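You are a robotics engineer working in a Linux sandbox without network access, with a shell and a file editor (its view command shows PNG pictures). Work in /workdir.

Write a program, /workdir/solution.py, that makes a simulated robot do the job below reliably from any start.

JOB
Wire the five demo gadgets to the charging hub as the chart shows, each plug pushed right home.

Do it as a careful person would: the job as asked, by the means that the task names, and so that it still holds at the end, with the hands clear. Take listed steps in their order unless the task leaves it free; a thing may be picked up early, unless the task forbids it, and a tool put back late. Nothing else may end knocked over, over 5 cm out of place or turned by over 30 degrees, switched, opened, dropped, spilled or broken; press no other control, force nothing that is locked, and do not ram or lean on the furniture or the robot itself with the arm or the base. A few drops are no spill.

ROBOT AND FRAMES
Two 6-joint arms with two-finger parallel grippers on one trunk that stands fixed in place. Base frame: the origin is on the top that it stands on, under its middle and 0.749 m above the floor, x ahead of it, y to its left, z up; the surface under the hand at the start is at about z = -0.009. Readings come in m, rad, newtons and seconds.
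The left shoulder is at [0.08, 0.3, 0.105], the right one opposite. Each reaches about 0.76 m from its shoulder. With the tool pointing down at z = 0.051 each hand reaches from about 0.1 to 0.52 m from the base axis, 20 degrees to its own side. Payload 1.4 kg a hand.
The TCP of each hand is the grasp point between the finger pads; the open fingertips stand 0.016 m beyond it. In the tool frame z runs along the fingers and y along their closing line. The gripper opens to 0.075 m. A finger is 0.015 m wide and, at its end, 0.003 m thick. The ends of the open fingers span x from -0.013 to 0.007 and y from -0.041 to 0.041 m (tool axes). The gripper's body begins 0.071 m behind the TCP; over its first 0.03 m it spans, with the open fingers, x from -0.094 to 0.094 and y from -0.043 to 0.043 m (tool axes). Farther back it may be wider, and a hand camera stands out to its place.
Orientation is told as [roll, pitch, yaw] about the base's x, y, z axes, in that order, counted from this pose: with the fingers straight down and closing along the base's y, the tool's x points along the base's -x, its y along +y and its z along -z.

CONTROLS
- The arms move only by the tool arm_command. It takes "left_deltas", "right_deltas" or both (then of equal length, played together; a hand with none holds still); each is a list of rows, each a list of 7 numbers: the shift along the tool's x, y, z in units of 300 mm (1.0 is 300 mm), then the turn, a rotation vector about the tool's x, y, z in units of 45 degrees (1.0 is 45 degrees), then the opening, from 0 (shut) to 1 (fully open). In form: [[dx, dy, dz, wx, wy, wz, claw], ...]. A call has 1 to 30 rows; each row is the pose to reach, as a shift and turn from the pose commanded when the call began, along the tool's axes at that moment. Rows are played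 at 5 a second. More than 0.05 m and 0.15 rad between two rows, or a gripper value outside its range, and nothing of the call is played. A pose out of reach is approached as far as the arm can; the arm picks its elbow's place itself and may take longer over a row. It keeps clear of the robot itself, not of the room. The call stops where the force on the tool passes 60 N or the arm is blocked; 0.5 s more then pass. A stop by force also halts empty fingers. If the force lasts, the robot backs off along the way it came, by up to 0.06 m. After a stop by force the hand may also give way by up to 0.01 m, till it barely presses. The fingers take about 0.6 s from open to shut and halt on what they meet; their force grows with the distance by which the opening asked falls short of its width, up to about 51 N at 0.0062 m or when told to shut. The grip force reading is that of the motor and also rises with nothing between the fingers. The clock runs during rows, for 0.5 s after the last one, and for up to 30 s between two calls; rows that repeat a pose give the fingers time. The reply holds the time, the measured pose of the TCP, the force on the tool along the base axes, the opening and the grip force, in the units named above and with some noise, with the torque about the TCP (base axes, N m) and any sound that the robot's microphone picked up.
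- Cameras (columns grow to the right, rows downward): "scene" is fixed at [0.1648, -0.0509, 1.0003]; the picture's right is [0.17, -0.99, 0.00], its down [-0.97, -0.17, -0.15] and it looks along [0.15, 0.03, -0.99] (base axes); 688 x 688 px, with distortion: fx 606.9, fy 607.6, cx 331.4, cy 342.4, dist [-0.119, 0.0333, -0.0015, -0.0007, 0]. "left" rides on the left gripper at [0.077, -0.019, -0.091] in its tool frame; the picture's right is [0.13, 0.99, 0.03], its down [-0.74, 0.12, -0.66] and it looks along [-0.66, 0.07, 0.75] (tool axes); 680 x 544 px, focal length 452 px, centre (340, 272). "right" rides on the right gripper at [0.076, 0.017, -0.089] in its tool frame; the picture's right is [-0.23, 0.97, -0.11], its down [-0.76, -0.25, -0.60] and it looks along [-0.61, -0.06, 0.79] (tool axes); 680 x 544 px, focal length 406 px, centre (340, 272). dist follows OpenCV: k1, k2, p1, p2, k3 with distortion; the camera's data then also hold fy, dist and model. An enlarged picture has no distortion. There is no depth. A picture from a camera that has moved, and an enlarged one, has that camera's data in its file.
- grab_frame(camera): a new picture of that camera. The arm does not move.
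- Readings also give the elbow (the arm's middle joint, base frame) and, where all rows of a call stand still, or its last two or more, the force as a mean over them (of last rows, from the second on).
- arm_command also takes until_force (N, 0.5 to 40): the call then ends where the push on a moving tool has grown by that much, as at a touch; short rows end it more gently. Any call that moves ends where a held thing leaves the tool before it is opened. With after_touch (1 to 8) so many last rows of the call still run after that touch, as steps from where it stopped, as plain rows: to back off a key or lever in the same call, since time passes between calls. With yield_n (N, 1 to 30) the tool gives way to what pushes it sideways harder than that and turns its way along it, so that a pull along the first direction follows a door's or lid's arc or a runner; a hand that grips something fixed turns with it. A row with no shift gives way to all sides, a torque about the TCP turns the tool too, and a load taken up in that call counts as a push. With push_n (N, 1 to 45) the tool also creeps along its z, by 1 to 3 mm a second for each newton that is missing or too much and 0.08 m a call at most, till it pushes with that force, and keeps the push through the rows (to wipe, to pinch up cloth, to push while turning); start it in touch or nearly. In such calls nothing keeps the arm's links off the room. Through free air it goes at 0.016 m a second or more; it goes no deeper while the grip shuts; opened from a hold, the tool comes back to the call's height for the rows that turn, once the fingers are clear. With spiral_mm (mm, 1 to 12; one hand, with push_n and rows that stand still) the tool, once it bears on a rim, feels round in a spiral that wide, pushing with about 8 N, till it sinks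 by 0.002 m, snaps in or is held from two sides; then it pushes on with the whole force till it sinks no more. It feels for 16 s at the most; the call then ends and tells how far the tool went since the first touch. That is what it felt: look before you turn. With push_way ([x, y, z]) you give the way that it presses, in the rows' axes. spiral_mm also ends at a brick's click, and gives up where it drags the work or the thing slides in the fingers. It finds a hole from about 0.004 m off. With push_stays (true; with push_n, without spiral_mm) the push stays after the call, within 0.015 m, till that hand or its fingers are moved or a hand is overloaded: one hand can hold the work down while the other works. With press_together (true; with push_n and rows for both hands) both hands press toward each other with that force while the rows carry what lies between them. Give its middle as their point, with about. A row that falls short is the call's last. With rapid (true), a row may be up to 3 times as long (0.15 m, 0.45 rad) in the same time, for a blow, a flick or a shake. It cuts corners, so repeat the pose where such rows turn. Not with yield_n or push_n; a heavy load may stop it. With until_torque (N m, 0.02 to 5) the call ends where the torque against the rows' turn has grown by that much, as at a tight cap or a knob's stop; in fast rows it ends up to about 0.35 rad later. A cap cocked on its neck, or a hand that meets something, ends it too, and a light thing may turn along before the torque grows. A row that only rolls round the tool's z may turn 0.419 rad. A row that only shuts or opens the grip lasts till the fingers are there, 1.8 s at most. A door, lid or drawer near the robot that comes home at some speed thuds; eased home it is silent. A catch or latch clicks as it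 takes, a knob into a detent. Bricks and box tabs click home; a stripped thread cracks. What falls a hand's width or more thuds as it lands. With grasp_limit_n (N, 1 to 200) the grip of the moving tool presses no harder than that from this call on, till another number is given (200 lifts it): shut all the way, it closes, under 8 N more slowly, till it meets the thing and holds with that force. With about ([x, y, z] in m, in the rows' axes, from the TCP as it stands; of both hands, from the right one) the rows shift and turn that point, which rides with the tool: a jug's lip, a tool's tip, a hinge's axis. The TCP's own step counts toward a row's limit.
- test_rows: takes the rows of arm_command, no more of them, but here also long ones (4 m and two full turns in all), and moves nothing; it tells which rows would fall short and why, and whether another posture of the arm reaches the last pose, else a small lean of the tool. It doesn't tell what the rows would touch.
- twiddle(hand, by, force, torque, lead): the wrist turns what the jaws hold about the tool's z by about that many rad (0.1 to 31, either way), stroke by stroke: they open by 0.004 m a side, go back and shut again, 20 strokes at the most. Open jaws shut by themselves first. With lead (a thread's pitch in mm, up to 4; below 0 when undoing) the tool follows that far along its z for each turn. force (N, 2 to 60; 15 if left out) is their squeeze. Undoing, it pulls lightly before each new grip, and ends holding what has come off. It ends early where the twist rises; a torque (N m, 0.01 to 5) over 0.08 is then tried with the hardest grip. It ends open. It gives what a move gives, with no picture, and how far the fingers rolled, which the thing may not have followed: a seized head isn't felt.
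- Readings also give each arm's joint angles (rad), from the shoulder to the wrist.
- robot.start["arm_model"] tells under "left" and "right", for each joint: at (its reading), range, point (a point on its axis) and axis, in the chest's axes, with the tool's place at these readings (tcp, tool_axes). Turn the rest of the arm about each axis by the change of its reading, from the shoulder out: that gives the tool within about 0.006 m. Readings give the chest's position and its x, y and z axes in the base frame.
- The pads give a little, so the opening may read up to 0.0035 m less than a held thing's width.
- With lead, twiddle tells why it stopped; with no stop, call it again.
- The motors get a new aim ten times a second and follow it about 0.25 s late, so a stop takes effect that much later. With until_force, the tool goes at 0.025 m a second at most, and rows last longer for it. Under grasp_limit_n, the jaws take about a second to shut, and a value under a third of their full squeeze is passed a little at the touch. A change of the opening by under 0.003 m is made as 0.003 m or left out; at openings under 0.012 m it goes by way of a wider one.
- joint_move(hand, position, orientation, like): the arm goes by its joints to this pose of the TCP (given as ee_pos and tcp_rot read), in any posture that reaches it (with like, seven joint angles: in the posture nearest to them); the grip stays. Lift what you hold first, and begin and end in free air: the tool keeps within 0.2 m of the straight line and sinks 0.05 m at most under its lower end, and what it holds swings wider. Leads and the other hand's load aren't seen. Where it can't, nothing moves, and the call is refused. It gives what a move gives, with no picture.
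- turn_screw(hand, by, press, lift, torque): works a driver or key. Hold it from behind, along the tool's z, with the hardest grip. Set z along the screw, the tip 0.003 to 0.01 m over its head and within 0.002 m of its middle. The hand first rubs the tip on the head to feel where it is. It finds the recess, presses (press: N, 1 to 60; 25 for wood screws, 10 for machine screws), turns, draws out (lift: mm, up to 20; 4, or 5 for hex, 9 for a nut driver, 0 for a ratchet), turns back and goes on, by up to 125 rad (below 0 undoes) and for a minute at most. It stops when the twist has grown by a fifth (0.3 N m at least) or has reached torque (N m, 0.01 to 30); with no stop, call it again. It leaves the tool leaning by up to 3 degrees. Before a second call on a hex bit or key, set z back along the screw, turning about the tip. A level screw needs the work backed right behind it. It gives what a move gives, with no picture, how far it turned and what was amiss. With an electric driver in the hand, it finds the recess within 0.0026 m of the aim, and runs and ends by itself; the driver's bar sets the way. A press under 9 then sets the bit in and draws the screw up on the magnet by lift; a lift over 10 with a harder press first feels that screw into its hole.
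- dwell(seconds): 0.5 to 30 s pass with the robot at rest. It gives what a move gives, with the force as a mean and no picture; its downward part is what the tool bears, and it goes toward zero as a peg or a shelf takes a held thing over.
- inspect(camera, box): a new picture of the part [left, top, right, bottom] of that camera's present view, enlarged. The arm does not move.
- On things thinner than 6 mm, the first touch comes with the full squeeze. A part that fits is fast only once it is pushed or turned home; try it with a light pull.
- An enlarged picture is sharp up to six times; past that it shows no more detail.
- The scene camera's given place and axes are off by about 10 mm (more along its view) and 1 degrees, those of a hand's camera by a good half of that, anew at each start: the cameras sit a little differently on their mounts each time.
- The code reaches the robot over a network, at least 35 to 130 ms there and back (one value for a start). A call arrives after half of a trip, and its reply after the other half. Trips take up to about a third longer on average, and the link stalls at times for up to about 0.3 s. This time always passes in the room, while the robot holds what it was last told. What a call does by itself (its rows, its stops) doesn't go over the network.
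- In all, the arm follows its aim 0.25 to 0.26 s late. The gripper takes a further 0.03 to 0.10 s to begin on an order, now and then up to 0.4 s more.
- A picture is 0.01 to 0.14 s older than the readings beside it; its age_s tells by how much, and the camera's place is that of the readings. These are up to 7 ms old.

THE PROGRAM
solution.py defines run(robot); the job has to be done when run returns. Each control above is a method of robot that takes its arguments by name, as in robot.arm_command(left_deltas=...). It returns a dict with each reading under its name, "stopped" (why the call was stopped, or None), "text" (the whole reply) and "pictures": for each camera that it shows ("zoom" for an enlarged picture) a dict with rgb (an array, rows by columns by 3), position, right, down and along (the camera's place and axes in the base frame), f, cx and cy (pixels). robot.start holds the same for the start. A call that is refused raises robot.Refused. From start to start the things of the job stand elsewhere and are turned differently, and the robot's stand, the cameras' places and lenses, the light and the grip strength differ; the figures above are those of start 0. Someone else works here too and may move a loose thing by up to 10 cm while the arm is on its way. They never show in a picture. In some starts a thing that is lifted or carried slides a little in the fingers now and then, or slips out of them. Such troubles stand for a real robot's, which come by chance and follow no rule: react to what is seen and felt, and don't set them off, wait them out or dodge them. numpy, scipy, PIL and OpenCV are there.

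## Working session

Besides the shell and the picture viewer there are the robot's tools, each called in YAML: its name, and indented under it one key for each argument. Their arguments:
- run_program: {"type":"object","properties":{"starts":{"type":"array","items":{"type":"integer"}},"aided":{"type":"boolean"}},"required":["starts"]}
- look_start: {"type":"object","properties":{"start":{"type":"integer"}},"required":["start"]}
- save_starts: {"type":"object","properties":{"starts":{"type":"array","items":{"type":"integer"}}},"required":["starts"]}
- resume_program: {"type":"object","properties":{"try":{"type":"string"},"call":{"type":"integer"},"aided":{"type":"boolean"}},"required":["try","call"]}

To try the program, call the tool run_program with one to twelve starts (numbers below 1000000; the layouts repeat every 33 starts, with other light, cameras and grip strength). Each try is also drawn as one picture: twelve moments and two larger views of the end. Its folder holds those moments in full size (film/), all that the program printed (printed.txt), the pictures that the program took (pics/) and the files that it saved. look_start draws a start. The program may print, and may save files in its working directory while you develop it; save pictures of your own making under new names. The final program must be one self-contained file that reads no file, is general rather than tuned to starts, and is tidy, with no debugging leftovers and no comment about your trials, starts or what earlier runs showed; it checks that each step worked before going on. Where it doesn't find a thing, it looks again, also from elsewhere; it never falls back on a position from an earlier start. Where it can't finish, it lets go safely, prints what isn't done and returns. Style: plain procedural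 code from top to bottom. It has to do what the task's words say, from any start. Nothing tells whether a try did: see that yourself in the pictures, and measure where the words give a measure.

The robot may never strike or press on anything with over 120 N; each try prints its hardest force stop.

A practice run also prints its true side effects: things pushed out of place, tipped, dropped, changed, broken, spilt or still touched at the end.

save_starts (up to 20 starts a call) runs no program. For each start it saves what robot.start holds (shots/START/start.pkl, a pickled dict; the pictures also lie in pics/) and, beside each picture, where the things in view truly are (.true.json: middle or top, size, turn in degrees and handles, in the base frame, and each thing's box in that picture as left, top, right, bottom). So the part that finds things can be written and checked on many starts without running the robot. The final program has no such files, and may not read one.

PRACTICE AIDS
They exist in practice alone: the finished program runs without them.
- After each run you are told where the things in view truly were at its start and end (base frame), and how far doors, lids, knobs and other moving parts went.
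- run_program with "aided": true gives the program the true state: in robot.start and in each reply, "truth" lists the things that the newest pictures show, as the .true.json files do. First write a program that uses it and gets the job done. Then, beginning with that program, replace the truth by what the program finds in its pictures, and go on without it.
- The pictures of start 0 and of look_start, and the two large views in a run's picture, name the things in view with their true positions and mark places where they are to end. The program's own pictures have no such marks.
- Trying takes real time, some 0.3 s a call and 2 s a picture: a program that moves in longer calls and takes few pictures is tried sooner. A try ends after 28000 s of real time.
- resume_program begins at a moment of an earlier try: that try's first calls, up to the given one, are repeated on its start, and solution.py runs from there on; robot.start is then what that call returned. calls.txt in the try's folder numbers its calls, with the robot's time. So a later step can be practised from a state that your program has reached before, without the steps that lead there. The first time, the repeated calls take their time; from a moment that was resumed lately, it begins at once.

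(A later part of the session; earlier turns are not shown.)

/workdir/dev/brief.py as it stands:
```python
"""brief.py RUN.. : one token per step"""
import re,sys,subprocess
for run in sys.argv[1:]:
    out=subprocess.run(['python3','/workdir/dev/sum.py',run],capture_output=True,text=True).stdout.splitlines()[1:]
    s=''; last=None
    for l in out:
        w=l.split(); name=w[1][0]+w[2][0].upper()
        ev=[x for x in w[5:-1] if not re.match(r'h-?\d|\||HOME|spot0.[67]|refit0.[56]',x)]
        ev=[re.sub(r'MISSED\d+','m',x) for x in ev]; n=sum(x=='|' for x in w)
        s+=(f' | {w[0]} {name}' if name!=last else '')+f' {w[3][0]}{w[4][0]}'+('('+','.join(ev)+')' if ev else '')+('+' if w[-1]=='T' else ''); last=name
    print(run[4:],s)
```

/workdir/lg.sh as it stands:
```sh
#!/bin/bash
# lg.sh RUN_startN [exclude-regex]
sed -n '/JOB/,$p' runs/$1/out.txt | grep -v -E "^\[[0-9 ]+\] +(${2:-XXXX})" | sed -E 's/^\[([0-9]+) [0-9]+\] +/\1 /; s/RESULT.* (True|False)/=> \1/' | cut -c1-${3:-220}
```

```bash
cd /workdir && cat dev/seq.py; cat dev/v.py | head -60
```

```text
"""seq.py RUN n ... : overhead pictures only"""
exec(open('/workdir/dev/env.py').read())
ims=[];cols=int(([a[1:] for a in sys.argv if a[0]=="c"]+[3])[0])
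for a in sys.argv[1:]:
    if 'start' in a: run=a; continue
    if a[0]=='c': cols=int(a[1:]); continue
    f=[f for f in P(run,'table') if int(f.split('/')[-1][:4])<=int(a)][-1]; w=ld(f)
    im=bgr(mosaic(w['tiles'],TABLE_MAP)); c=table_cells(w['rig']['origin']).astype(int)
    im=np.pad(im,((100,100),(100,100),(0,0)))[c[1]+40:c[1]+400,c[0]+100-280:c[0]+100+280].copy()
    cv2.putText(im,run[9:]+' '+a,(5,350),0,0.7,(0,255,255),2); W=1500//cols; ims.append(cv2.resize(im,(W,W*360//560),interpolation=cv2.INTER_AREA))
ims+=[ims[0]*0]*(-len(ims)%cols); cv2.imwrite('/tmp/v.png',np.vstack([np.hstack(ims[i:i+cols]) for i in range(0,len(ims),cols)]))
"""v.py RUN n1 n2 ... : redo and draw the dumps with these call numbers"""
exec(open('/workdir/dev/env.py').read())
def redo(f):
    tag=f.split('_')[-1][:-4]; d=ld(f); lab=f.split('/')[-1][:-4].lstrip('0')
    if tag in('held','refit'):
        pic,hue,size,start=d
        sp=np.r_[0.005,0.002,0.004,np.array([3,8,3])*DEG] if tag=='held' else np.r_[0.006,0.006,0.006,np.array([4,3,4])*DEG]
        a=fit_plug(pic,hue,size,start,start,sp,gripper_mask(pic,0.001))[2]; lab+=' %.2f'%a
    elif tag=='first':
        pic,rig,kind,sc,e=d; lab+=' %.2f'%find_socket(pic,rig,kind,sc,e,0.017)[1]
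    elif tag=='table':
        return bgr(mosaic(d['tiles'],TABLE_MAP)[:544,140:820])
    else: pic=d if isinstance(d,dict) else d[0]
    return drawfit(pic,lab)
if __name__=='__main__':
    ims=[]
    for a in sys.argv[1:]:
        if 'start' in a: run=a; continue
        if a[0]=='c': cols=int(a[1:]); continue
        for f in sorted(glob.glob('/workdir/runs/%s/%04d_*.pkl'%(run,int(a)))): ims.append(cv2.resize(redo(f),(680,544)))
    cols=globals().get('cols',min(len(ims),3)); w=min(680,1500//cols)
    ims=[cv2.resize(i,(w,w*4//5),interpolation=cv2.INTER_AREA) for i in ims]; ims+=[ims[0]*0]*(-len(ims)%cols)
    cv2.imwrite('/tmp/v.png',np.vstack([np.hstack(ims[i:i+cols]) for i in range(0,len(ims),cols)]))
```

```bash
cd /workdir && python3 dev/seq.py 049_start71 79 244 437 547 652 720 799 859 923 1131 1543 2168 c3; ./lg.sh 049_start71 'poke|refit|spot|lower|lean|held' 200 | awk '$1>=1132' | head -120
```

```text
1132 ORDER yl -6.7 rs 3.8
1132 JOB yellow large turn 1 ([278 13] 56 14.2 1.4) truth None ('plug in' 'right' 0 [0 -36 0] None)
1204 => False
1209 ORDER yl -3.6 rs 3.8
1209 JOB yellow large turn 2 ([230 -3] 36 16.7 1.4) truth None ('plug in' 'right' 0 [0 -36 0] None)
1228 socket [0 -0.5 1.8] 0.99
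1233 sight [-1.8 -13.3 -1.4] [-0.3 -11.7 -0.5] [-0 -10.7 -0.4] [-0.3 -10 -0.2] [-0.1 -9.8 -0.2]
1234 close [-0 1 0.5] 0.57
1242 push missed (2 2.3 -2.5 -0.6) (2 -0 -4.4 -1.0) 
1249 socket [1.4 -1.6 1.7] 0.99
1254 sight [-3.7 -5.3 -2.3] [-1.7 -4.2 -1.3] [-0.2 -3.3 0.5] [1 -3.2 0.9] [-1 -2.5 0.2]
1255 close [0 3.4 -0.5] 0.66
1269 push stuck (2 5.6 0.8 0.1) (2 3.1 -0.9 -0.1) (19 7 1.4 0.4) (2 2.9 -0.7 -0.1) (24 7 1.4 0.1) (2 2.9 -0.7 -0.1) (29 6.6 1.2 0.0) (2 2.5 -0.1 0.0) (35 7 1.4 -0.0) (2 2 0.2 -0.3) None
1271 pulled -25.5
1277 socket [1.8 -1.9 1.7] 0.99
1279 sight [-4.7 -0.8 -3] [-1.6 0.5 0.4]
1280 close [0 4 -0.5] 0.73
1292 push stuck (2 6 0.5 0.1) (2 2.8 -0.7 -0.4) (19 7.3 1.4 -0.0) (2 2.9 -0.7 -0.3) (24 7.5 1.2 0.0) (2 3.3 -0.9 -0.2) (29 7.4 1.3 0.3) (2 3.4 -1.1 -0.5) (35 7.2 1.3 0.4) (2 2.4 -0.3 -0.0) None
1294 pulled -25.8
1305 heard: pop pop
1307 => False
1311 GOT CLEAR
1316 GOT CLEAR
1326 GOT CLEAR
1326 PARK OFF [118 579.7 -51.3]
1334 GOT CLEAR
1339 SEAT the hub end of lead 5 0 True
1339 SEAT the gadget end of lead 5 0 True
1340 ORDER yl -4 rs 7 ps 0.3
1340 JOB yellow large turn 3 ([237 69] 9 16.6 1.57) truth None ('plug in' 'left' 0 [0 -36 0] None)
1356 around
1359 around
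1366 socket [0.1 0.6 -1.5] 0.99
1369 sight [-1.5 1.4 -1.2] [1.2 2.5 0.3] [-0.3 0.2 -0.4]
1370 close [-0 -0.2 -0.4] 0.83
1381 STOPPED ['(left hand): the arm was blocked; the commanded pose is now the measur'] [309 17 30]
1383 push stuck (2 5.5 1.2 2.2) (2 2.5 -0 1.4) (19 6.9 1.8 3.0) (2 2.6 0.1 1.3) (24 6.9 1.7 2.4) (2 2.9 -0.1 1.4) (29 6.8 1.7 2.7) (2 2.8 0.2 1.2) (35 4 0.4 0.8) (2 4.7 -0.1 1.5) None
1385 pulled 0.7
1386 pulled -1.8
1392 socket [20.9 15.3 -8.4] 0.51
1397 socket [-0.2 0.3 -0.9] 0.99
1402 sight [1.6 2.8 2.4] [0.1 -0.1 2.5] [-0 -0.2 2.4] [0.1 -1.5 2.2] [-0.1 -1.2 2.2]
1403 close [-0 -0.2 0] 0.55
1409 push missed (2 3.4 -1 0.3) (2 0.5 -1.9 -0.1) 
1414 push missed (2 3.3 -0.8 0.6) (2 0.7 -1.9 -0.7) 
1419 push missed (2 3.7 -1.2 1.4) (2 0.6 -1.7 -0.1) 
1426 socket [0.4 0.7 -1] 0.92
1431 sight [0.3 1.4 2.4] [-0.2 -0.6 2.3] [-0.2 -0.9 2.1] [0.1 -1.2 2.1] [0 -1.5 2.2]
1432 close [-0 -0 -0.3] 0.56
1438 push missed (2 3.4 -0.3 0.2) (2 0.3 -1.2 -1.0) 
1444 push missed (2 3.5 -0.3 0.5) (2 0.5 -1.3 -0.7) 
1449 push missed (2 3.2 -0.7 1.1) (2 0.4 -1.9 -0.3) 
1460 => False
1465 ORDER yl 0.9 rs 7 ps 5.0
1465 JOB yellow large turn 4 ([216 50] 36 16.7 1.42) truth None ('plug in' 'right' 0 [0 -36 0] None)
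1487 socket [1.9 -2.2 1] 0.99
1491 sight [-3.9 -0.8 3.2] [-0.1 -0.2 3.6] [-0.2 -1.1 1.7] [0.1 -0 0.8]
1492 close [0 1.7 0] 0.69
1494 heard: snap
1495 push home (2 9.7 1.3 -0.1) (2 7.9 -0.3 -0.9) 
1498 => True
1503 ORDER rs 3 ps 0.0
1503 JOB purple small turn 5 ([273 -255] -59 12.7 1.66) truth None ('plug in' 'right' 0.45 [0 -43 0] None)
1525 socket [-5 3.1 0.4] 0.96
1528 sight [-1 3.7 0.3] [0.1 2.2 0.7] [0.1 1.2 0]
1529 close [0 1.9 0.4] 0.97
1535 heard: snap
1536 push home (2 3.7 0.9 1.1) (2 2.5 -0.5 0.2) (19 7.9 1.1 1.8) (2 6.4 -0.3 0.1) 
1539 => True
1545 ORDER rs 3 pl 3.4
1545 JOB red small turn 4 ([226 138] 48 13.3 1.69) truth None ('shift' 'left' 1.09 [0 0 0] ([222 159] 21.0))
1572 => False
1576 LOOK WITH HANDS
1610 NO PLAN the hub end of lead 5
1611 ORDER rs 3.3 pl -1.0
1611 JOB red small turn 5 ([227 166] 29 13.4 1.69) truth None ('plug in' 'left' 0.15 [0 -43 0] None)
1650 socket [-4.6 -1.7 -1.9] 1.0
1655 sight [-1.1 5 7.6] [-0.1 3.1 5.7] [0.9 1.4 5.2] [-1.3 0.3 1.3] [0.1 0.6 1.1]
1656 close [0 -0.4 -0.6] 0.61
1664 STOPPED ['(left hand): the arm was blocked; the commanded pose is now the measur'] [356 145 68]
1666 heard: snap
1666 STOPPED ['(left hand): the arm was blocked; the commanded pose is now the measur'] [363 142 72]
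1667 push home (2 4.6 0.3 1.6) (2 3 -0.4 0.1) (19 5.5 0.8 2.3) (2 3 -0.4 -0.0) (24 5.5 0.8 2.0) (2 3.3 -0.2 0.0) (29 -2.4 1.4 -0.9) (2 3.1 -0.6 0.3) (35 4.1 -1.2 0.1) (2 6.9 -0.5 0.1) 
1670 => True
1675 ORDER rl -2.2 pl 3.2
1675 JOB red large turn 3 ([198 78] -28 13.4 1.63) truth None ('plug in' 'left' 0 [0 -36 0] None)
1680 => False
1687 ORDER rl 0.6 pl 3.3
1687 JOB red large turn 4 ([199 77] -28 13.3 1.63) truth None ('hand over' 'left' 0.53 [0 0 0] None)
1702 gap odd 5.8 68.3
1720 handed True
1730 socket [22.8 -3.5 -27.3] 0.54
1735 socket [0.5 -1.3 1.7] 0.99
1740 sight [-5 10 7.9] [-1.5 7.9 6.9] [-2.1 5.6 4.5] [-2.5 4.7 2.4] [-1.3 3 2.5]
1741 close [0 -2.4 -2.1] 0.6
1758 push stuck (2 11.7 6.5 9.3) (2 6.5 1.1 2.0) (19 12.8 4.2 4.4) (2 7.5 1.2 2.0) (24 12.6 3.9 4.3) (2 8 1 1.7) (29 12.7 5.2 4.3) (2 8 1.7 2.2) (35 12.5 4.1 3.4) (2 8.2 1.3 1.7) None
1760 pulled -38.0
1766 socket [-26 -16.6 7.6] 0.51
1771 socket [1.4 -1.7 1.5] 0.8
1775 sight [-7.7 0.9 -0.4] [-4.7 0.5 0.6] [-3.3 -0.7 0.8] [-1.8 -0.7 1.1]
1776 close [-0 -5.1 -2.5] 0.51
1789 push stuck (2 27.6 -1.7 14.3) (2 27 -1.5 10.9) (19 39.5 7.8 13.3) (2 34.4 6.5 11.0) (24 43.3 10.1 13.3) (2 36.3 8.6 11.2) (29 45 12 13.7) (2 39.1 10.1 11.4) (35 46.2 13.6 13.4) (2 39.4 11.2 11.3)
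1791 pulled 30.3
1792 pulled -36.5
1798 socket [-12.2 -16.1 5.9] 0.52
1803 socket [0.2 -1.2 2.2] 0.99
1806 sight [-5.1 0.5 -1.3] [-1.7 0.8 1.3] [-0.6 -0.3 1.1]
1807 close [0 -1.9 -1.4] 0.65
1820 push stuck (2 7.9 2.6 3.1) (2 6 0.8 0.7) (19 9.2 4 1.5) (2 5.9 0.7 0.2) (24 9 3.9 1.3) (2 6.1 1.3 1.0) (29 9 4.2 1.7) (2 5.9 0.8 0.5) (35 9.1 3.8 1.0) (2 6.1 1.5 1.1) None
1822 pulled -42.2
1833 => False
1837 SEAT the hub end of lead 3 0.361019 False
1837 LOOK WITH HANDS
1871 NO PLAN the hub end of lead 5
1872 ORDER rl 0.8 pl -1.7
1872 JOB red large turn 5 ([229 90] -3 15.5 1.66) truth None ('plug in' 'left' 0 [0 -36 0] None)
1896 socket [-1.2 1.6 -0.8] 0.99
1901 sight [-0.7 3.5 -4.9] [-0.4 3.1 -3.9] [0.1 1.9 -1.7] [-0.2 1.4 -1.5] [0.3 0.5 -0.9]
1902 close [-0 -0.5 0] 0.69
1908 heard: snap
```

View /tmp/v.png

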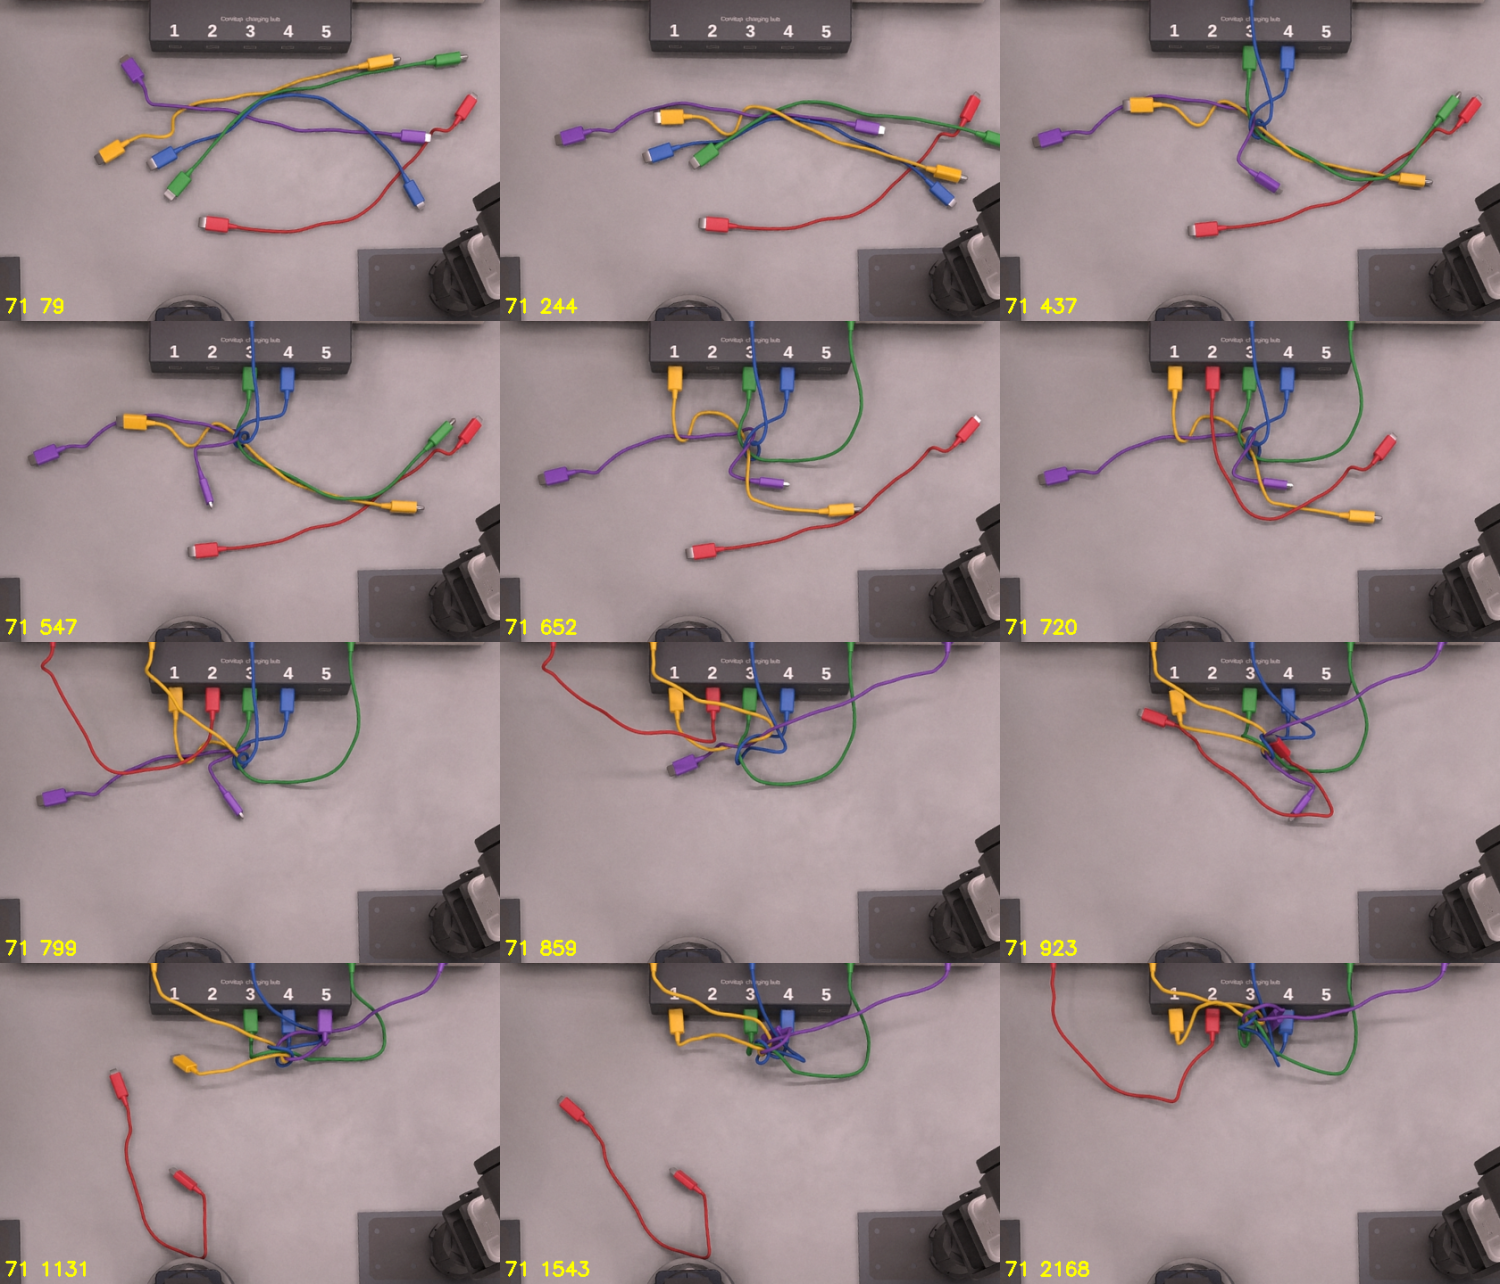

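```bash
cd /workdir && ./lg.sh 049_start71 'poke|refit|spot|lower|lean|held|sight|close|socket|push' 200 | awk '$1<=590'; python3 dev/seq.py 049_start71 111 144 177 210 244 278 312 345 371 400 437 453 c3
```

```text
88 JOB yellow round turn 0 ([320 -211] -80 13.1 1.65) truth None ('tug' 'left' 3.72 [0 -20 0] ([137 71] -81.0))
91 cord at -4.5 0.77
98 cord gap 0.0
107 => False
120 ORDER yl 4.9 yr -3.2 rl 7 gl 0.2 gr -3.2 bl 1.1 pl -3.2 ps 6.3
120 JOB yellow round turn 1 ([320 -210] -79 13.1 1.64) truth None ('tug' 'right' 4.14 [31 -0 177] ([144 44] 92.0))
123 cord at -0.5 0.78
131 cord gap 0.0
140 => False
148 ORDER yl 4.9 yr -3.2 rl 7 gl 0.4 gr -3.2 bl 1.1 pl -3.2 ps 6.4
148 JOB yellow round turn 2 ([321 -208] -81 13.5 1.71) truth None ('shift' 'right' 2.1 [0 0 0] ([207 -289] -99.0))
173 => False
181 ORDER yl 4.7 rl 6.7 gl 3.2 gr -3.2 bl 4.1 pl -3.2 ps 9.7
181 JOB green round turn 0 ([326 -295] -71 11.1 1.67) truth None ('shift' 'right' 1.98 [0 0 0] ([233 -338] -119.0))
205 STOPPED ['(right hand): the force on the tool passed its limit at 60 N (the read'] [232 -338 13]
206 => False
214 ORDER yl 4.5 rl 12.3 gl 3.9 bl 4.1 pl -3.2 ps 9.7
214 JOB purple large turn 0 ([303 65] 38 15.2 1.66) truth None ('shift' 'right' 1.52 [0 -38 0] ([232 126] 121.0))
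239 => False
245 ORDER yl 4 rl 9.5 gl 3.7 bl 4.1 ps 9.5
245 JOB green large turn 0 ([216 -13] 126 15.1 1.61) truth None ('plug in' 'right' 1.22 [0 -36 0] None)
270 heard: snap
274 => True
279 ORDER yl 6.8 rl 9.5 gr 5.4 bl 4.1 ps 13.1
279 JOB blue large turn 0 ([219 38] 109 15.3 1.68) truth None ('plug in' 'right' 0 [0 -36 0] None)
304 heard: snap
308 => True
318 ORDER yl 9.7 rl 8.5 gr 1.8 bs 2.7 ps 11.3
318 JOB green round turn 1 ([241 -352] -95 11.7 1.65) truth None ('shift' 'right' 1.93 [0 -20 0] ([249 -238] -5.0))
341 => False
349 ORDER yl 9.8 rl 8.5 gr 4.8 bs 2.6 ps 10.7
349 JOB blue small turn 0 ([180 -277] -123 13.3 1.58) truth None ('tug' 'right' 5.7 [31 -0 177] ([204 -52] 69.0))
352 cord at 2 0.75
358 cord gap 0.0
367 => False
375 ORDER yl 9.7 rl 8.5 gr 4.8 bs 1.3 ps 10.1
375 JOB blue small turn 1 ([180 -277] -122 13.1 1.55) truth None ('tug' 'right' 7.74 [31 -0 177] ([203 -37] 65.0))
378 cord at 2 0.8
386 cord gap 2.5
396 => False
401 ORDER yl 9.7 rl 7.5 gr 5.4 bs 1.2 ps 4.5
401 JOB blue small turn 2 ([214 -167] -70 13 1.58) truth None ('plug in' 'left' 1.74 [0 -43 0] None)
429 heard: snap
433 => True
443 ORDER yl 6.9 rl 7.5 gr 4.6 ps 4.2
443 JOB purple small turn 0 ([185 -83] -123 11.5 1.46) truth None ('shift' 'left' 2.01 [0 -38 0] ([241 -159] -19.0))
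449 => False
470 ORDER yl 6.9 rl 7.5 gr 4.6 ps 2.7
470 JOB purple small turn 1 ([185 -83] -123 11.4 1.47) truth None ('tug' 'right' 2.66 [31 -0 177] ([220 -27] 35.0))
473 cord at 4.5 0.77
480 cord gap 4.0
489 => False
497 ORDER yl 6.9 rl 7.5 gr 4.6 ps 2.6
497 JOB purple small turn 2 ([192 -54] -143 11.6 1.47) truth None ('shift' 'left' 1.52 [0 0 180] ([151 38] -59.0))
500 out of reach
502 => False
524 ORDER yl 6.9 rl 7.5 gr 4.6 ps 2.6
524 JOB purple small turn 3 ([192 -54] -143 11.7 1.47) truth None ('tug' 'right' 2.76 [31 -0 177] ([226 3] 27.0))
527 cord at 3.5 0.84
534 cord gap 1.1
543 => False
548 ORDER yl 5.4 rl 7.5 gr 4.9 ps 5.4
548 JOB green round turn 2 ([265 -278] -45 11.1 1.61) truth None ('plug in' 'right' 0.56 [0 -40 0] None)
576 heard: snap
580 => True
585 ORDER yl 1.1 rl 5.8 ps 4.4
585 JOB yellow large turn 0 ([275 64] 85 16.8 1.67) truth None ('plug in' 'right' 1.21 [0 -36 0] None)
```

View /tmp/v.png

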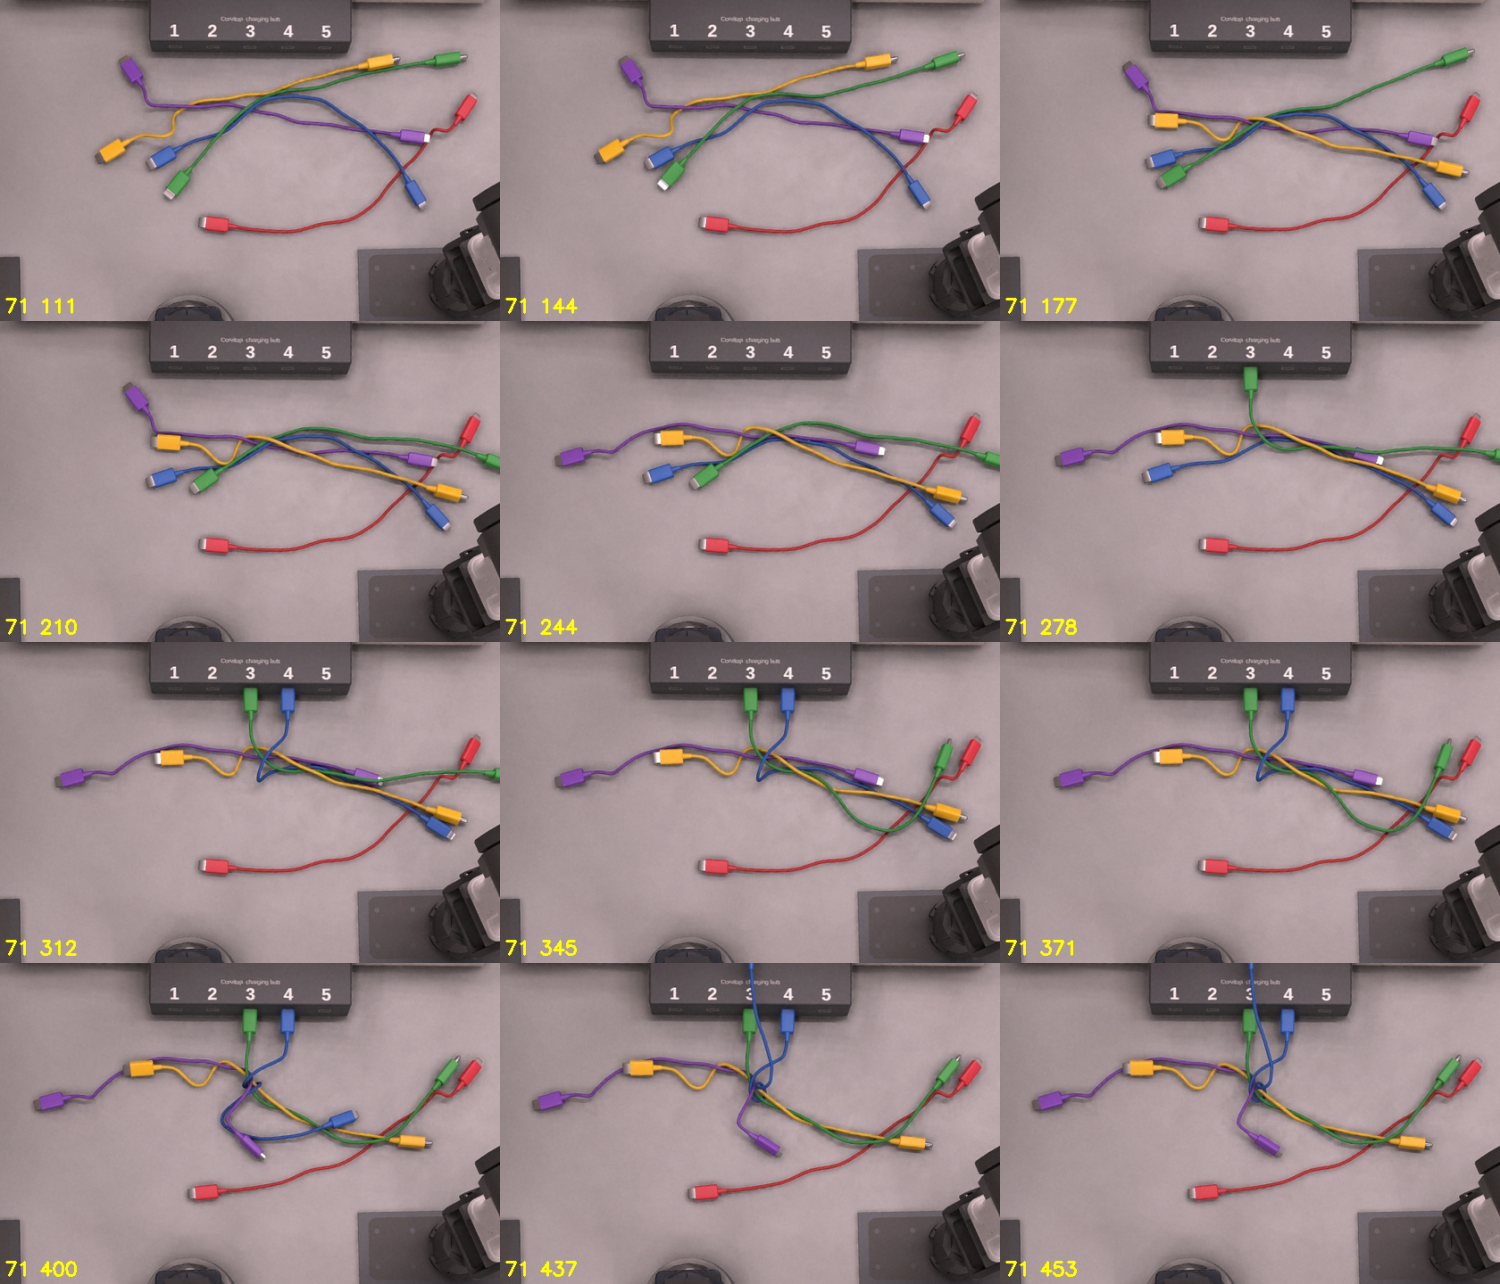

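```bash
cd /workdir && ./lg.sh 049_start71 'poke' 330 | awk '$1>=181 && $1<=208'; python3 dev/brief.py $(ls runs | grep ^049_ | grep -v 71) | fold -w 250
```

```text
181 ORDER yl 4.7 rl 6.7 gl 3.2 gr -3.2 bl 4.1 pl -3.2 ps 9.7
181 JOB green round turn 0 ([326 -295] -71 11.1 1.67) truth None ('shift' 'right' 1.98 [0 0 0] ([233 -338] -119.0))
184 spot [-1 6 -0] [-20 2 1] 0.91 0.81
187 refit [0.6 -0.1 -0.4] [-1.8 -1 -0.3] 0.69
192 lower [-0.3 0.8 16.7] [16.7 13.3 7.3 3.8 3.7] [-0.2 0.5 3.7] 7.1
204 lower [-0.8 -1.2 36.3] [36.3 30.2 25.2 24.4 24.1] [1.1 -0.8 24.1] 14.1
205 STOPPED ['(right hand): the force on the tool passed its limit at 60 N (the read'] [232 -338 13]
206 => False
start52  | 84 gL dr tr | 140 pS sl | 173 gL pl+ | 210 pS pr+ | 250 pL pr(nosock)+ | 307 gR sr pl(noclose)+ | 383 yR tl | 410 yL pl+ | 446 yR pl+ | 489 bL pr(nosock)+ | 533 bS tr sr pl+ | 638 rL sl pl+ | 713 rS pl+
start53  | 84 yR sr | 117 gR sr | 147 gL pr+ | 185 yL pr+ | 226 yR tr sl pl+ | 327 gR sr pl+ | 397 bL pr+ | 434 bS pl+ | 475 pS sl pr+ | 540 pL tr pr+ | 599 rL pr(nosock)+ | 639 rS pl+
start54  | 83 gL sl | 114 yR tl sl | 173 rS sr | 203 gR sr | 232 bL pr+ | 269 yL pl+ | 305 yR pl(noclose)+ | 347 gL tr tl pr+ | 439 gR sr pr+ | 504 bS pr+ | 540 rL dr dr tr pr+ | 667 rS sr pl sr pl+ | 787 pS dr dr sl pr+ | 923 pL pr+
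start55  | 81 gR dl sl | 143 gL pr+ | 186 gR pl+ | 233 yR tl | 258 yL pl+ | 300 yR tr tl pl(noclose)+ | 397 bL tr pr(nosock)+ | 473 bS sl pl(m)+ | 566 pS sl pr+ | 636 pL pr(nosock,nosock)+ | 686 rL sl pl+ | 753 rS pl+
start56  | 89 gL tl | 118 gR sr | 149 gL pr+ | 227 yL pl(noclose,m,noclose)+ | 284 yR pl+ | 326 bL pr(nosock)+ | 374 bS sr pl+ | 453 gR sr pl+ | 525 rL pr(nosock)+ | 570 rS pl+ | 614 pS sl pr+ | 683 pL pr(noclose)+
start59  | 83 gL sl | 115 yL sl sl pl+ | 212 yR pl(poor)+ | 249 gL pr+ | 299 gR tr | 329 pS sl pr+ | 399 pL pr+ | 434 gR pr(poor)+ | 470 rL pr+ | 507 rS pl+ | 549 bL tr pr+ | 615 bS sr pl+
start62  | 82 gL pr+ | 124 yL sl pr+ | 198 yR pl+ | 239 rL pr(nosock)+ | 282 rS pl+ | 323 bL pr+ | 366 bS tr NN(gapflat) pl NN(gapflat) | 448 gR pr(refit0.42,noclose,m)+ | 504 bS pl sr(gap88.4) NN(gap81.4)+ | 618 pS sl pr+ | 689 pL pr+
start63  | 83 yL sl | 118 yR sl | 150 bL pr+ | 191 yL pl+ | 232 yR pl+ | 278 gL pr+ | 349 bS sr pl+ | 428 gR sr pr+ | 509 pS sl pr+ | 583 pL pr(nosock,nosock,m,nosock,nosock)+ | 656 rL sl pr(noclose)+ | 729 rS pl+
start64  | 85 gL sl | 119 bS sr | 147 gL pl+ | 188 gR pl+ | 238 yR tl | 265 yL pl+ | 302 yR pl+ | 382 bL tl pr+ | 451 bS pl(m)+ | 507 rL pr(noclose)+ | 555 rS pl+ | 596 pS sl pr+ | 665 pL pr+
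start73  | 90 yL dl | 125 gL sr | 158 yL pl+ | 198 gR sr | 227 gL pr+ | 268 yR pl+ | 308 gR pr+ | 350 bL sl pr+ | 431 bS pl+ | 474 pS sr sr sr sr pr+ | 641 pL pr(nosock)+ | 688 rL pr+ | 728 rS pl+
start98  | 102 yL sl | 149 yR sl | 180 gL pr(gap0.0)+ | 236 gR pl(noclose)+ | 277 yL sr pl+ | 350 yR pl(noclose)+ | 394 rL sl pr(gap0.0)+ | 479 rS pl+ | 520 bL pr(nosock)+ | 564 bS pl+ | 606 pS sl pr+ | 675 pL pr(nosock)+
```

```bash
cd /workdir && cat src/b_arm.py src/h_motion.py
```

```text
# ---------------------------------------------------------------- arms

def make_arm(robot, name):
    """Link lengths, joint zeros and present state of one arm."""
    model = robot.start["arm_model"][name]
    chest = np.array(robot.start["chest position"])
    point, axis = np.array(model["point"]) + chest, np.array(model["axis"])
    tcp, axes = np.array(model["tcp"]) + chest, np.array(model["tool_axes"]).T
    wrist = point[6] + axis[6] * ((point[5] - point[6]) @ axis[6])
    arm = {
        "robot": robot, "name": name, "side": np.sign(point[0, 1]), "base": point[0] * [1, 1, 0],
        "shoulder": (np.linalg.norm((point[1] - point[0])[:2]), point[1, 2]),
        "links": np.linalg.norm(np.diff([point[1], point[3], point[4], wrist], axis=0), axis=1),
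        "wrist": axes.T @ (wrist - tcp), "range": np.array(model["range"]), "zero": np.zeros(7),
        "sign": np.sign([axis[0, 2], -1, 0, -1, -1, axis[5, 0], axis[6, 2]]),
        "opening": FULL_OPENING, "heard": "", "lean": np.eye(3), "leans": [], "camera shift": np.zeros(3),
        "errors": np.zeros(7), "overreach": 0.0,
    }
    arm["zero"] = np.array(model["at"]) - joint_angles(arm, tcp, axes)
    note_readings(arm, robot.start)
    arm["aim"] = arm["p"], arm["R"]
    arm["camera"] = moved(robot.start["pictures"][name], inverse(arm["aim"]))
    return arm


def note_readings(arm, reply):
    name = arm["name"]
    R = Rotation.from_euler("xyz", reply[name + "_tcp_rot"]).as_matrix() @ FINGERS_DOWN
    arm["p"], arm["R"] = offset_pose(arm, (np.array(reply[name + "_ee_pos"]), R), arm["errors"])
    arm["gap"] = reply[name + "_gripper_width"]
    arm["force"] = np.array(reply[name + "_contact_force"])
    arm["t"] = reply["t"]
    arm["heard"] += " ".join(line for line in reply["text"].splitlines() if line.startswith("heard"))


def joint_angles(arm, p, R):
    """Joint angles for a tool pose, or None beyond the arm's length."""
    w = p + R @ arm["wrist"] - arm["base"]
    yaw = np.arctan2(w[1], w[0])
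    c, s = np.cos(yaw), np.sin(yaw)
    L = np.array([[c, s, 0], [-s, c, 0], [0, 0, 1]]) @ R
    side, dip = np.arcsin(np.clip(L[1, 2], -1, 1)), np.arctan2(L[2, 2], L[0, 2])
    upper, fore, link = arm["links"]
    r = np.hypot(w[0], w[1]) - link * np.cos(dip) - arm["shoulder"][0]
    z = w[2] - link * np.sin(dip) - arm["shoulder"][1]
    cosine = (r * r + z * z - upper * upper - fore * fore) / (2 * upper * fore)
    if abs(cosine) > 1:
        return None
    bend = -np.arccos(cosine)
    lift = np.arctan2(z, r) - np.arctan2(fore * np.sin(bend), upper + fore * cosine)
    ahead = np.array([-np.sin(dip), 0, np.cos(dip)])
    roll = np.arctan2(-ahead @ L[:, 1], -ahead @ L[:, 0])
    return arm["zero"] + arm["sign"] * np.array([yaw, lift, 0, bend, dip - lift - bend, side, roll])


def tool_pose(arm, q):
    yaw, lift, _, bend, nod, side, roll = (q - arm["zero"]) * arm["sign"]
    slopes = np.cumsum([lift, bend, nod])
    dip = slopes[2]
    wrist = [arm["shoulder"][0] + arm["links"] @ np.cos(slopes), 0, arm["shoulder"][1] + arm["links"] @ np.sin(slopes)]
    z = np.array([np.cos(side) * np.cos(dip), np.sin(side), np.cos(side) * np.sin(dip)])
    x = turn(-z * roll) @ [np.sin(dip), 0, -np.cos(dip)]
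    R = turn(UP * yaw) @ np.column_stack([x, np.cross(z, x), z])
    return turn(UP * yaw) @ wrist + arm["base"] - R @ arm["wrist"], R


def offset_pose(arm, pose, offsets):
    """The tool's pose with the joints turned on by these angles."""
    q = joint_angles(arm, *pose)
    return pose if q is None else tool_pose(arm, q + offsets)


def joint_margin(arm, p, R):
    """Angle left to the nearest joint limit; negative out of reach."""
    q = joint_angles(arm, p, R)
    if q is None:
        return -1.0
    spare = np.minimum(q - arm["range"][:, 0], arm["range"][:, 1] - q)
    return min(spare[arm["sign"] != 0].min(), q[3] - arm["zero"][3] - 0.3)


def as_rows(arm, poses):
    """The arguments that send the arm through these poses."""
    (p0, R0), *poses = (offset_pose(arm, pose, -arm["errors"]) for pose in [arm["aim"]] + poses)
    rows = [np.r_[R0.T @ (p - p0) / 0.3, turn_vector(R0.T @ R) / (45 * DEG), arm["opening"] / FULL_OPENING].tolist()
            for p, R in poses]
    return {arm["name"] + "_deltas": rows}


def can_follow(arm, poses):
    some = poses[::-(len(poses) // 30 + 1)][::-1]
    return arm["name"] + " hand would fall short" not in arm["robot"].test_rows(**as_rows(arm, some))["text"]


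def play(arm, poses, opening=None):
    """Move through the poses. False if the robot stopped short."""
    if opening is not None:
        arm["opening"] = opening
    for first in range(0, len(poses), 30):
        part = poses[first:first + 30]
        try:
            reply = arm["robot"].arm_command(**as_rows(arm, part))
        except arm["robot"].Refused:
            print("STOPPED refused")  # DEV
            return False
        note_readings(arm, reply)
        if reply["stopped"] or "out of reach" in reply["text"]:
            print("STOPPED", [l[l.find("("):][:70] for l in reply["text"].splitlines() if "stopped" in l or "out of reach" in l], mm(arm["p"], 0))  # DEV
            arm["aim"] = arm["p"], arm["R"]
            return False
        arm["aim"] = part[-1]
    return True


def line(start, end, step):
    """Poses along a straight line, at most one step apart."""
    (p0, R0), (p1, R1) = start, end
    w = turn_vector(R1 @ R0.T)
    count = int(max(np.linalg.norm(p1 - p0) / step, np.linalg.norm(w) / 0.125)) + 1
    return [(p0 + (p1 - p0) * k / count, turn(w * k / count) @ R0) for k in range(1, count + 1)]


def move(arm, p, R=None, step=0.03, opening=None):
    return play(arm, line(arm["aim"], (p, arm["aim"][1] if R is None else R), step), opening)


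def swing(arm, start, end, step):
    """Poses of a long move: the wrist turns joint by joint, the tool keeps as straight as the joints allow."""
    q0, q1 = joint_angles(arm, *start), joint_angles(arm, *end)
    if q0 is None or q1 is None:
        return line(start, end, step)
    parts = np.linspace(0, 1, 241)[1:]
    arc = [tool_pose(arm, q0 + (q1 - q0) * t) for t in parts]
    least = min(joint_margin(arm, *start), joint_margin(arm, *end), 0.06) - 0.02
    for straight in (1.0, 0.7, 0.4, 0.0):
        path = [(p + straight * (start[0] + (end[0] - start[0]) * t - p), R) for t, (p, R) in zip(parts, arc)]
        if all(joint_margin(arm, *pose) > least for pose in path[::12]):
            break
    poses = [start]
    for pose, (p, R) in zip(path, path[1:]):
        if np.linalg.norm(p - poses[-1][0]) > step or np.linalg.norm(R - poses[-1][1]) > 0.18:
            poses.append(pose)
    return poses[1:] + [end]


# ---------------------------------------------------------------- moving about

def obstacles(world, arm):
    """Boxes to keep the hand out of, each a pose with its lowest and highest corner."""
    base = UP * world["table"], np.diag([1.0, arm["side"], 1.0])
    boxes = [(base, *box) for box in STAND_BOXES]
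    if "rig" in world:
        rig = world["rig"]
        frame, half = (rig["origin"], rig["axes"]), 2.6 * rig["pitch"]
        boxes += [(frame, *box) for box in RIG_BOXES + [([0, -half, -1], [0.06, half, HUB_HEIGHT])]]
        for job in world["jobs"]:
            if job["done"]:
                boxes.append((frame, job["socket"] - [0.04, 0.008, 1], job["socket"] + [0, 0.008, 0.005]))
    return boxes


def clearance(world, arm, poses, gap):
    """For each pose, the least distance between the hand and the obstacles."""
    p, R = map(np.array, zip(*poses))
    eye = arm["camera"]["position"] + arm["camera shift"] - 0.012 * arm["camera"]["along"]
    finger = FINGER_BALLS + [0, gap / 2, 0, 0]
    balls = np.vstack([finger, finger * [1, -1, 1, 1], HAND_BALLS, np.r_[eye, 0.018], np.r_[arm["wrist"], 0.04]])
    centres = p[:, None] + balls[:, :3] @ R.transpose(0, 2, 1)
    wrist = centres[:, -1:]
    motor, forearm = wrist + 0.065 * outward(arm, wrist) + 0.02 * UP, wrist - 0.08 * outward(arm, wrist) + 0.08 * UP
    centres, radii = np.hstack([centres, motor, forearm]), np.r_[balls[:, 3], 0.045, 0.04]
    least = np.full(len(p), np.inf)
    for (origin, axes), low, high in obstacles(world, arm):
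        local = (centres - origin) @ axes
        beyond = np.maximum(low - local, local - high)
        distance = np.linalg.norm(np.maximum(beyond, 0), axis=2) + np.minimum(beyond.max(2), 0)
        least = np.minimum(least, (distance - radii).min(1))
    return least


def raised(pose, height=CARRY_HEIGHT):
    return np.maximum(pose[0], [-np.inf, -np.inf, height]), pose[1]


def outward(arm, point):
    return unit((point - arm["base"]) * [1, 1, 0])


def routes(world, arm, goal, height=CARRY_HEIGHT):
    """Ways that rise, cross to above the goal and come down; the one that keeps the hand clearest first."""
    start, end = raised(arm["aim"], height), raised(goal, height)
    middle = np.array([0.26, 0.1 * arm["side"], 0.0])
    inward = [(p + np.clip(middle - p, -0.06, 0.06) * [1, 1, 0], R) for p, R in (start, end)]
    ways = []
    for stops in ([], inward[:1], inward[1:], inward, [(p + 0.04 * UP, R) for p, R in inward]):
        points = [start] + stops + [end]
        poses = [pose for a, b in zip(points, points[1:]) for pose in swing(arm, a, b, 0.035)]
        if min(joint_margin(arm, *pose) for pose in poses) > 0 or not stops:
            tight = np.maximum(0.03 - clearance(world, arm, poses, arm["gap"]), 0)
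            ways.append((tight.max() + 0.002 * len(stops), poses))
    if min(r[0] for r in ways) > 0.028: print("TIGHT ROUTE", mm([r[0] for r in ways]))  # DEV
    ways.sort(key=lambda way: way[0])
    return [line(arm["aim"], start, 0.025) + across + line(end, goal, 0.02)
            for tight, across in ways if tight <= max(ways[0][0], 0.028)]


def within_reach(world, arm, pose):
    """Whether the robot lets the hand go to the pose, even a little lower and nearer to itself."""
    goal = pose[0] - 0.012 * outward(arm, pose[0]) - [0.006, 0, 0.01], pose[1]
    return any(can_follow(arm, way) for way in routes(world, arm, goal))


def get_clear(world, arm):
    """Take a short step in whichever way the robot allows, when the arm is too near its body to go on."""
    p, R = arm["aim"]
    steps = [(p + 0.035 * turn(UP * way * DEG) @ outward(arm, p) + rise * UP, turn(UP * swivel) @ R)
             for rise in (0.025, 0.005) for swivel in (0, 0.3, -0.3) for way in (0, 50, -50, 100, -100)]
    room = np.minimum(clearance(world, arm, [(p, R)] + steps, arm["gap"]), 0.005)
    for step, after in zip(steps, room[1:]):
        if after >= room[0] and can_follow(arm, line((p, R), step, 0.045)):
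            return move(arm, *step, 0.045)


def travel(world, arm, goal, opening=None, height=CARRY_HEIGHT):
    """Go to the goal by the first route that the robot allows. False if the hand didn't get there."""
    for _ in range(3):
        ways = routes(world, arm, goal, height)
        way = next((way for way in ways if can_follow(arm, way)), None)
        if way or can_follow(arm, ways[0][:len(ways[0]) // 2]) or not get_clear(world, arm):
            return play(arm, way or ways[0], opening)
        print("GOT CLEAR")  # DEV
    return False


def park(world, arm):
    """Take the hand out to its own side, clear of the table and of the view from above."""
    goal = np.array([0.17, 0.5 * arm["side"], 0.15]), attitude(0.5 * arm["side"], 0.2)
    for height in (CARRY_HEIGHT, 0.13, 0.16):
        if np.linalg.norm(arm["p"] - goal[0]) > 0.03:
            travel(world, arm, goal, height=height)
            if np.linalg.norm(arm["p"] - goal[0]) > 0.015:
                print("PARK OFF", mm(arm["p"] - goal[0]))  # DEV
                arm["aim"] = arm["p"], arm["R"]


def place_of(arm, point):
    return arm["p"] + arm["R"] @ point


def close_in(arm, pose, opening):
    """Come to just over a grasp, allowing for how far the hand hangs under its aim."""
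    move(arm, pose[0] + UP * (0.02 + max(arm["aim"][0][2] - arm["p"][2], 0)), pose[1], 0.012, opening)


def lower(arm, pose, beyond):
    """Let the fingertips down to this pose and so much beyond, or until something stops them."""
    goal = pose[0] + pose[1] @ FINGER_HEEL - beyond * UP
    p = arm["aim"][0] + (arm["aim"][1] - pose[1]) @ FINGER_HEEL
    log = []  # DEV
    for count in range(16):
        error = goal - place_of(arm, FINGER_HEEL)
        over_it = count > 1 or np.linalg.norm(error[:2]) < max(0.002, -error[2] - 0.014)
        p = p + error * [0.8, 0.8, 0] + UP * over_it * np.clip(0.6 * error[2], -0.006, -0.003)
        move(arm, p, pose[1], 0.005)
        height = (place_of(arm, FINGER_HEEL) - goal)[2]
        log.append(mm(place_of(arm, FINGER_HEEL) - goal))  # DEV
        stalled = over_it and count > 0 and beyond + 0.013 > height > -error[2] - 0.0007
        if height < 0 or arm["p"][2] - p[2] > (0.007 if stalled else 0.019):
            break
    print("  lower", log[0], [x[2] for x in log], log[-1], mm(arm["p"][2] - p[2]))  # DEV


def wound_up(arm, pose, point, force):
    """The aim that winds up the joints' springs so that a point of the tool, held at this pose, pushes so hard."""
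    q = joint_angles(arm, *pose)
    if q is None:
        return pose
    places = np.array([chain(tool_pose(arm, q + change), (point, np.eye(3)))[0] for change in 1e-5 * np.eye(8, 7)])
    levers = (places[:7] - places[7]) / 1e-5
    low, high = arm["range"].T
    return tool_pose(arm, np.clip(q + levers @ force / JOINT_STIFFNESS, low + 0.02, high - 0.02))


def through(poses):
    return [pose for start, end in zip(poses, poses[1:]) for pose in line(start, end, 0.025)]


def poke(arm, pose, tip, way):
    """Back off, run in to the pose and lean on what is there. Returns how far the tip ends from its place."""
    p, R = pose[0] + arm["lag"], pose[1]
    run_in = [(p - way * back * MM, R) for back in (16, 16, 10, 5, 2, 0)]
    play(arm, through([arm["aim"]] + run_in + [wound_up(arm, (p, R), tip, force * way) for force in (1, 2)]))
    error = place_of(arm, tip) - pose[0] - R @ tip
    arm["lag"] = arm["lag"] - 0.55 * np.clip(error - way * (error @ way), -0.004, 0.004)
    return error
```

```bash
cd /workdir && grep -n -E "^ *20[3-7][ :]" runs/049_start71/calls.txt | cut -c1-700; grep -h "STOPPED" runs/04[69]_*/out.txt | cut -c1-200; cat src/i_survey.py | head -5 >/dev/null; ls runs/049_start71 | grep -v pkl
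```

```text
203:203 223.3 s arm_command
204:204 224.3 s arm_command
205:205 225.2 s arm_command
206:206 226.5 s arm_command
207:207 226.8 s test_rows
[768 923] STOPPED ['(left hand): the arm was blocked; the commanded pose is now the measur'] [440 108 73]
[101 115] STOPPED ['(left hand): the held thing left the tool; the commanded pose is now t'] [271 120 56]
[331 394] STOPPED ['(left hand): the arm was blocked; the commanded pose is now the measur'] [425 165 74]
[498 598] STOPPED ['(left hand): the arm was blocked; the commanded pose is now the measur'] [357 249 64]
[500 602] STOPPED ['(left hand): the arm was blocked; the commanded pose is now the measur'] [352 250 66]
[772 954] STOPPED ['(left hand): the arm was blocked; the commanded pose is now the measur'] [373 247 76]
[774 958] STOPPED ['(left hand): the arm was blocked (hand on something outside); the comm'] [374 247 81]
[776 962] STOPPED ['(left hand): the arm was blocked (hand on something outside); the comm'] [374 247 82]
[972 1182] STOPPED ['(right hand): the arm was blocked; the commanded pose is now the measu'] [419 -159 77]
[607 688] STOPPED ["(row 1: the arm can't take that pose from this posture; short by 0 m"] [194 -46 16]
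[205 225] STOPPED ['(right hand): the force on the tool passed its limit at 60 N (the read'] [232 -338 13]
[1381 1641] STOPPED ['(left hand): the arm was blocked; the commanded pose is now the measur'] [309 17 30]
[1664 2038] STOPPED ['(left hand): the arm was blocked; the commanded pose is now the measur'] [356 145 68]
[1666 2042] STOPPED ['(left hand): the arm was blocked; the commanded pose is now the measur'] [363 142 72]
calls.txt
film
film.png
out.txt
pics
printed.txt
solution.py
```

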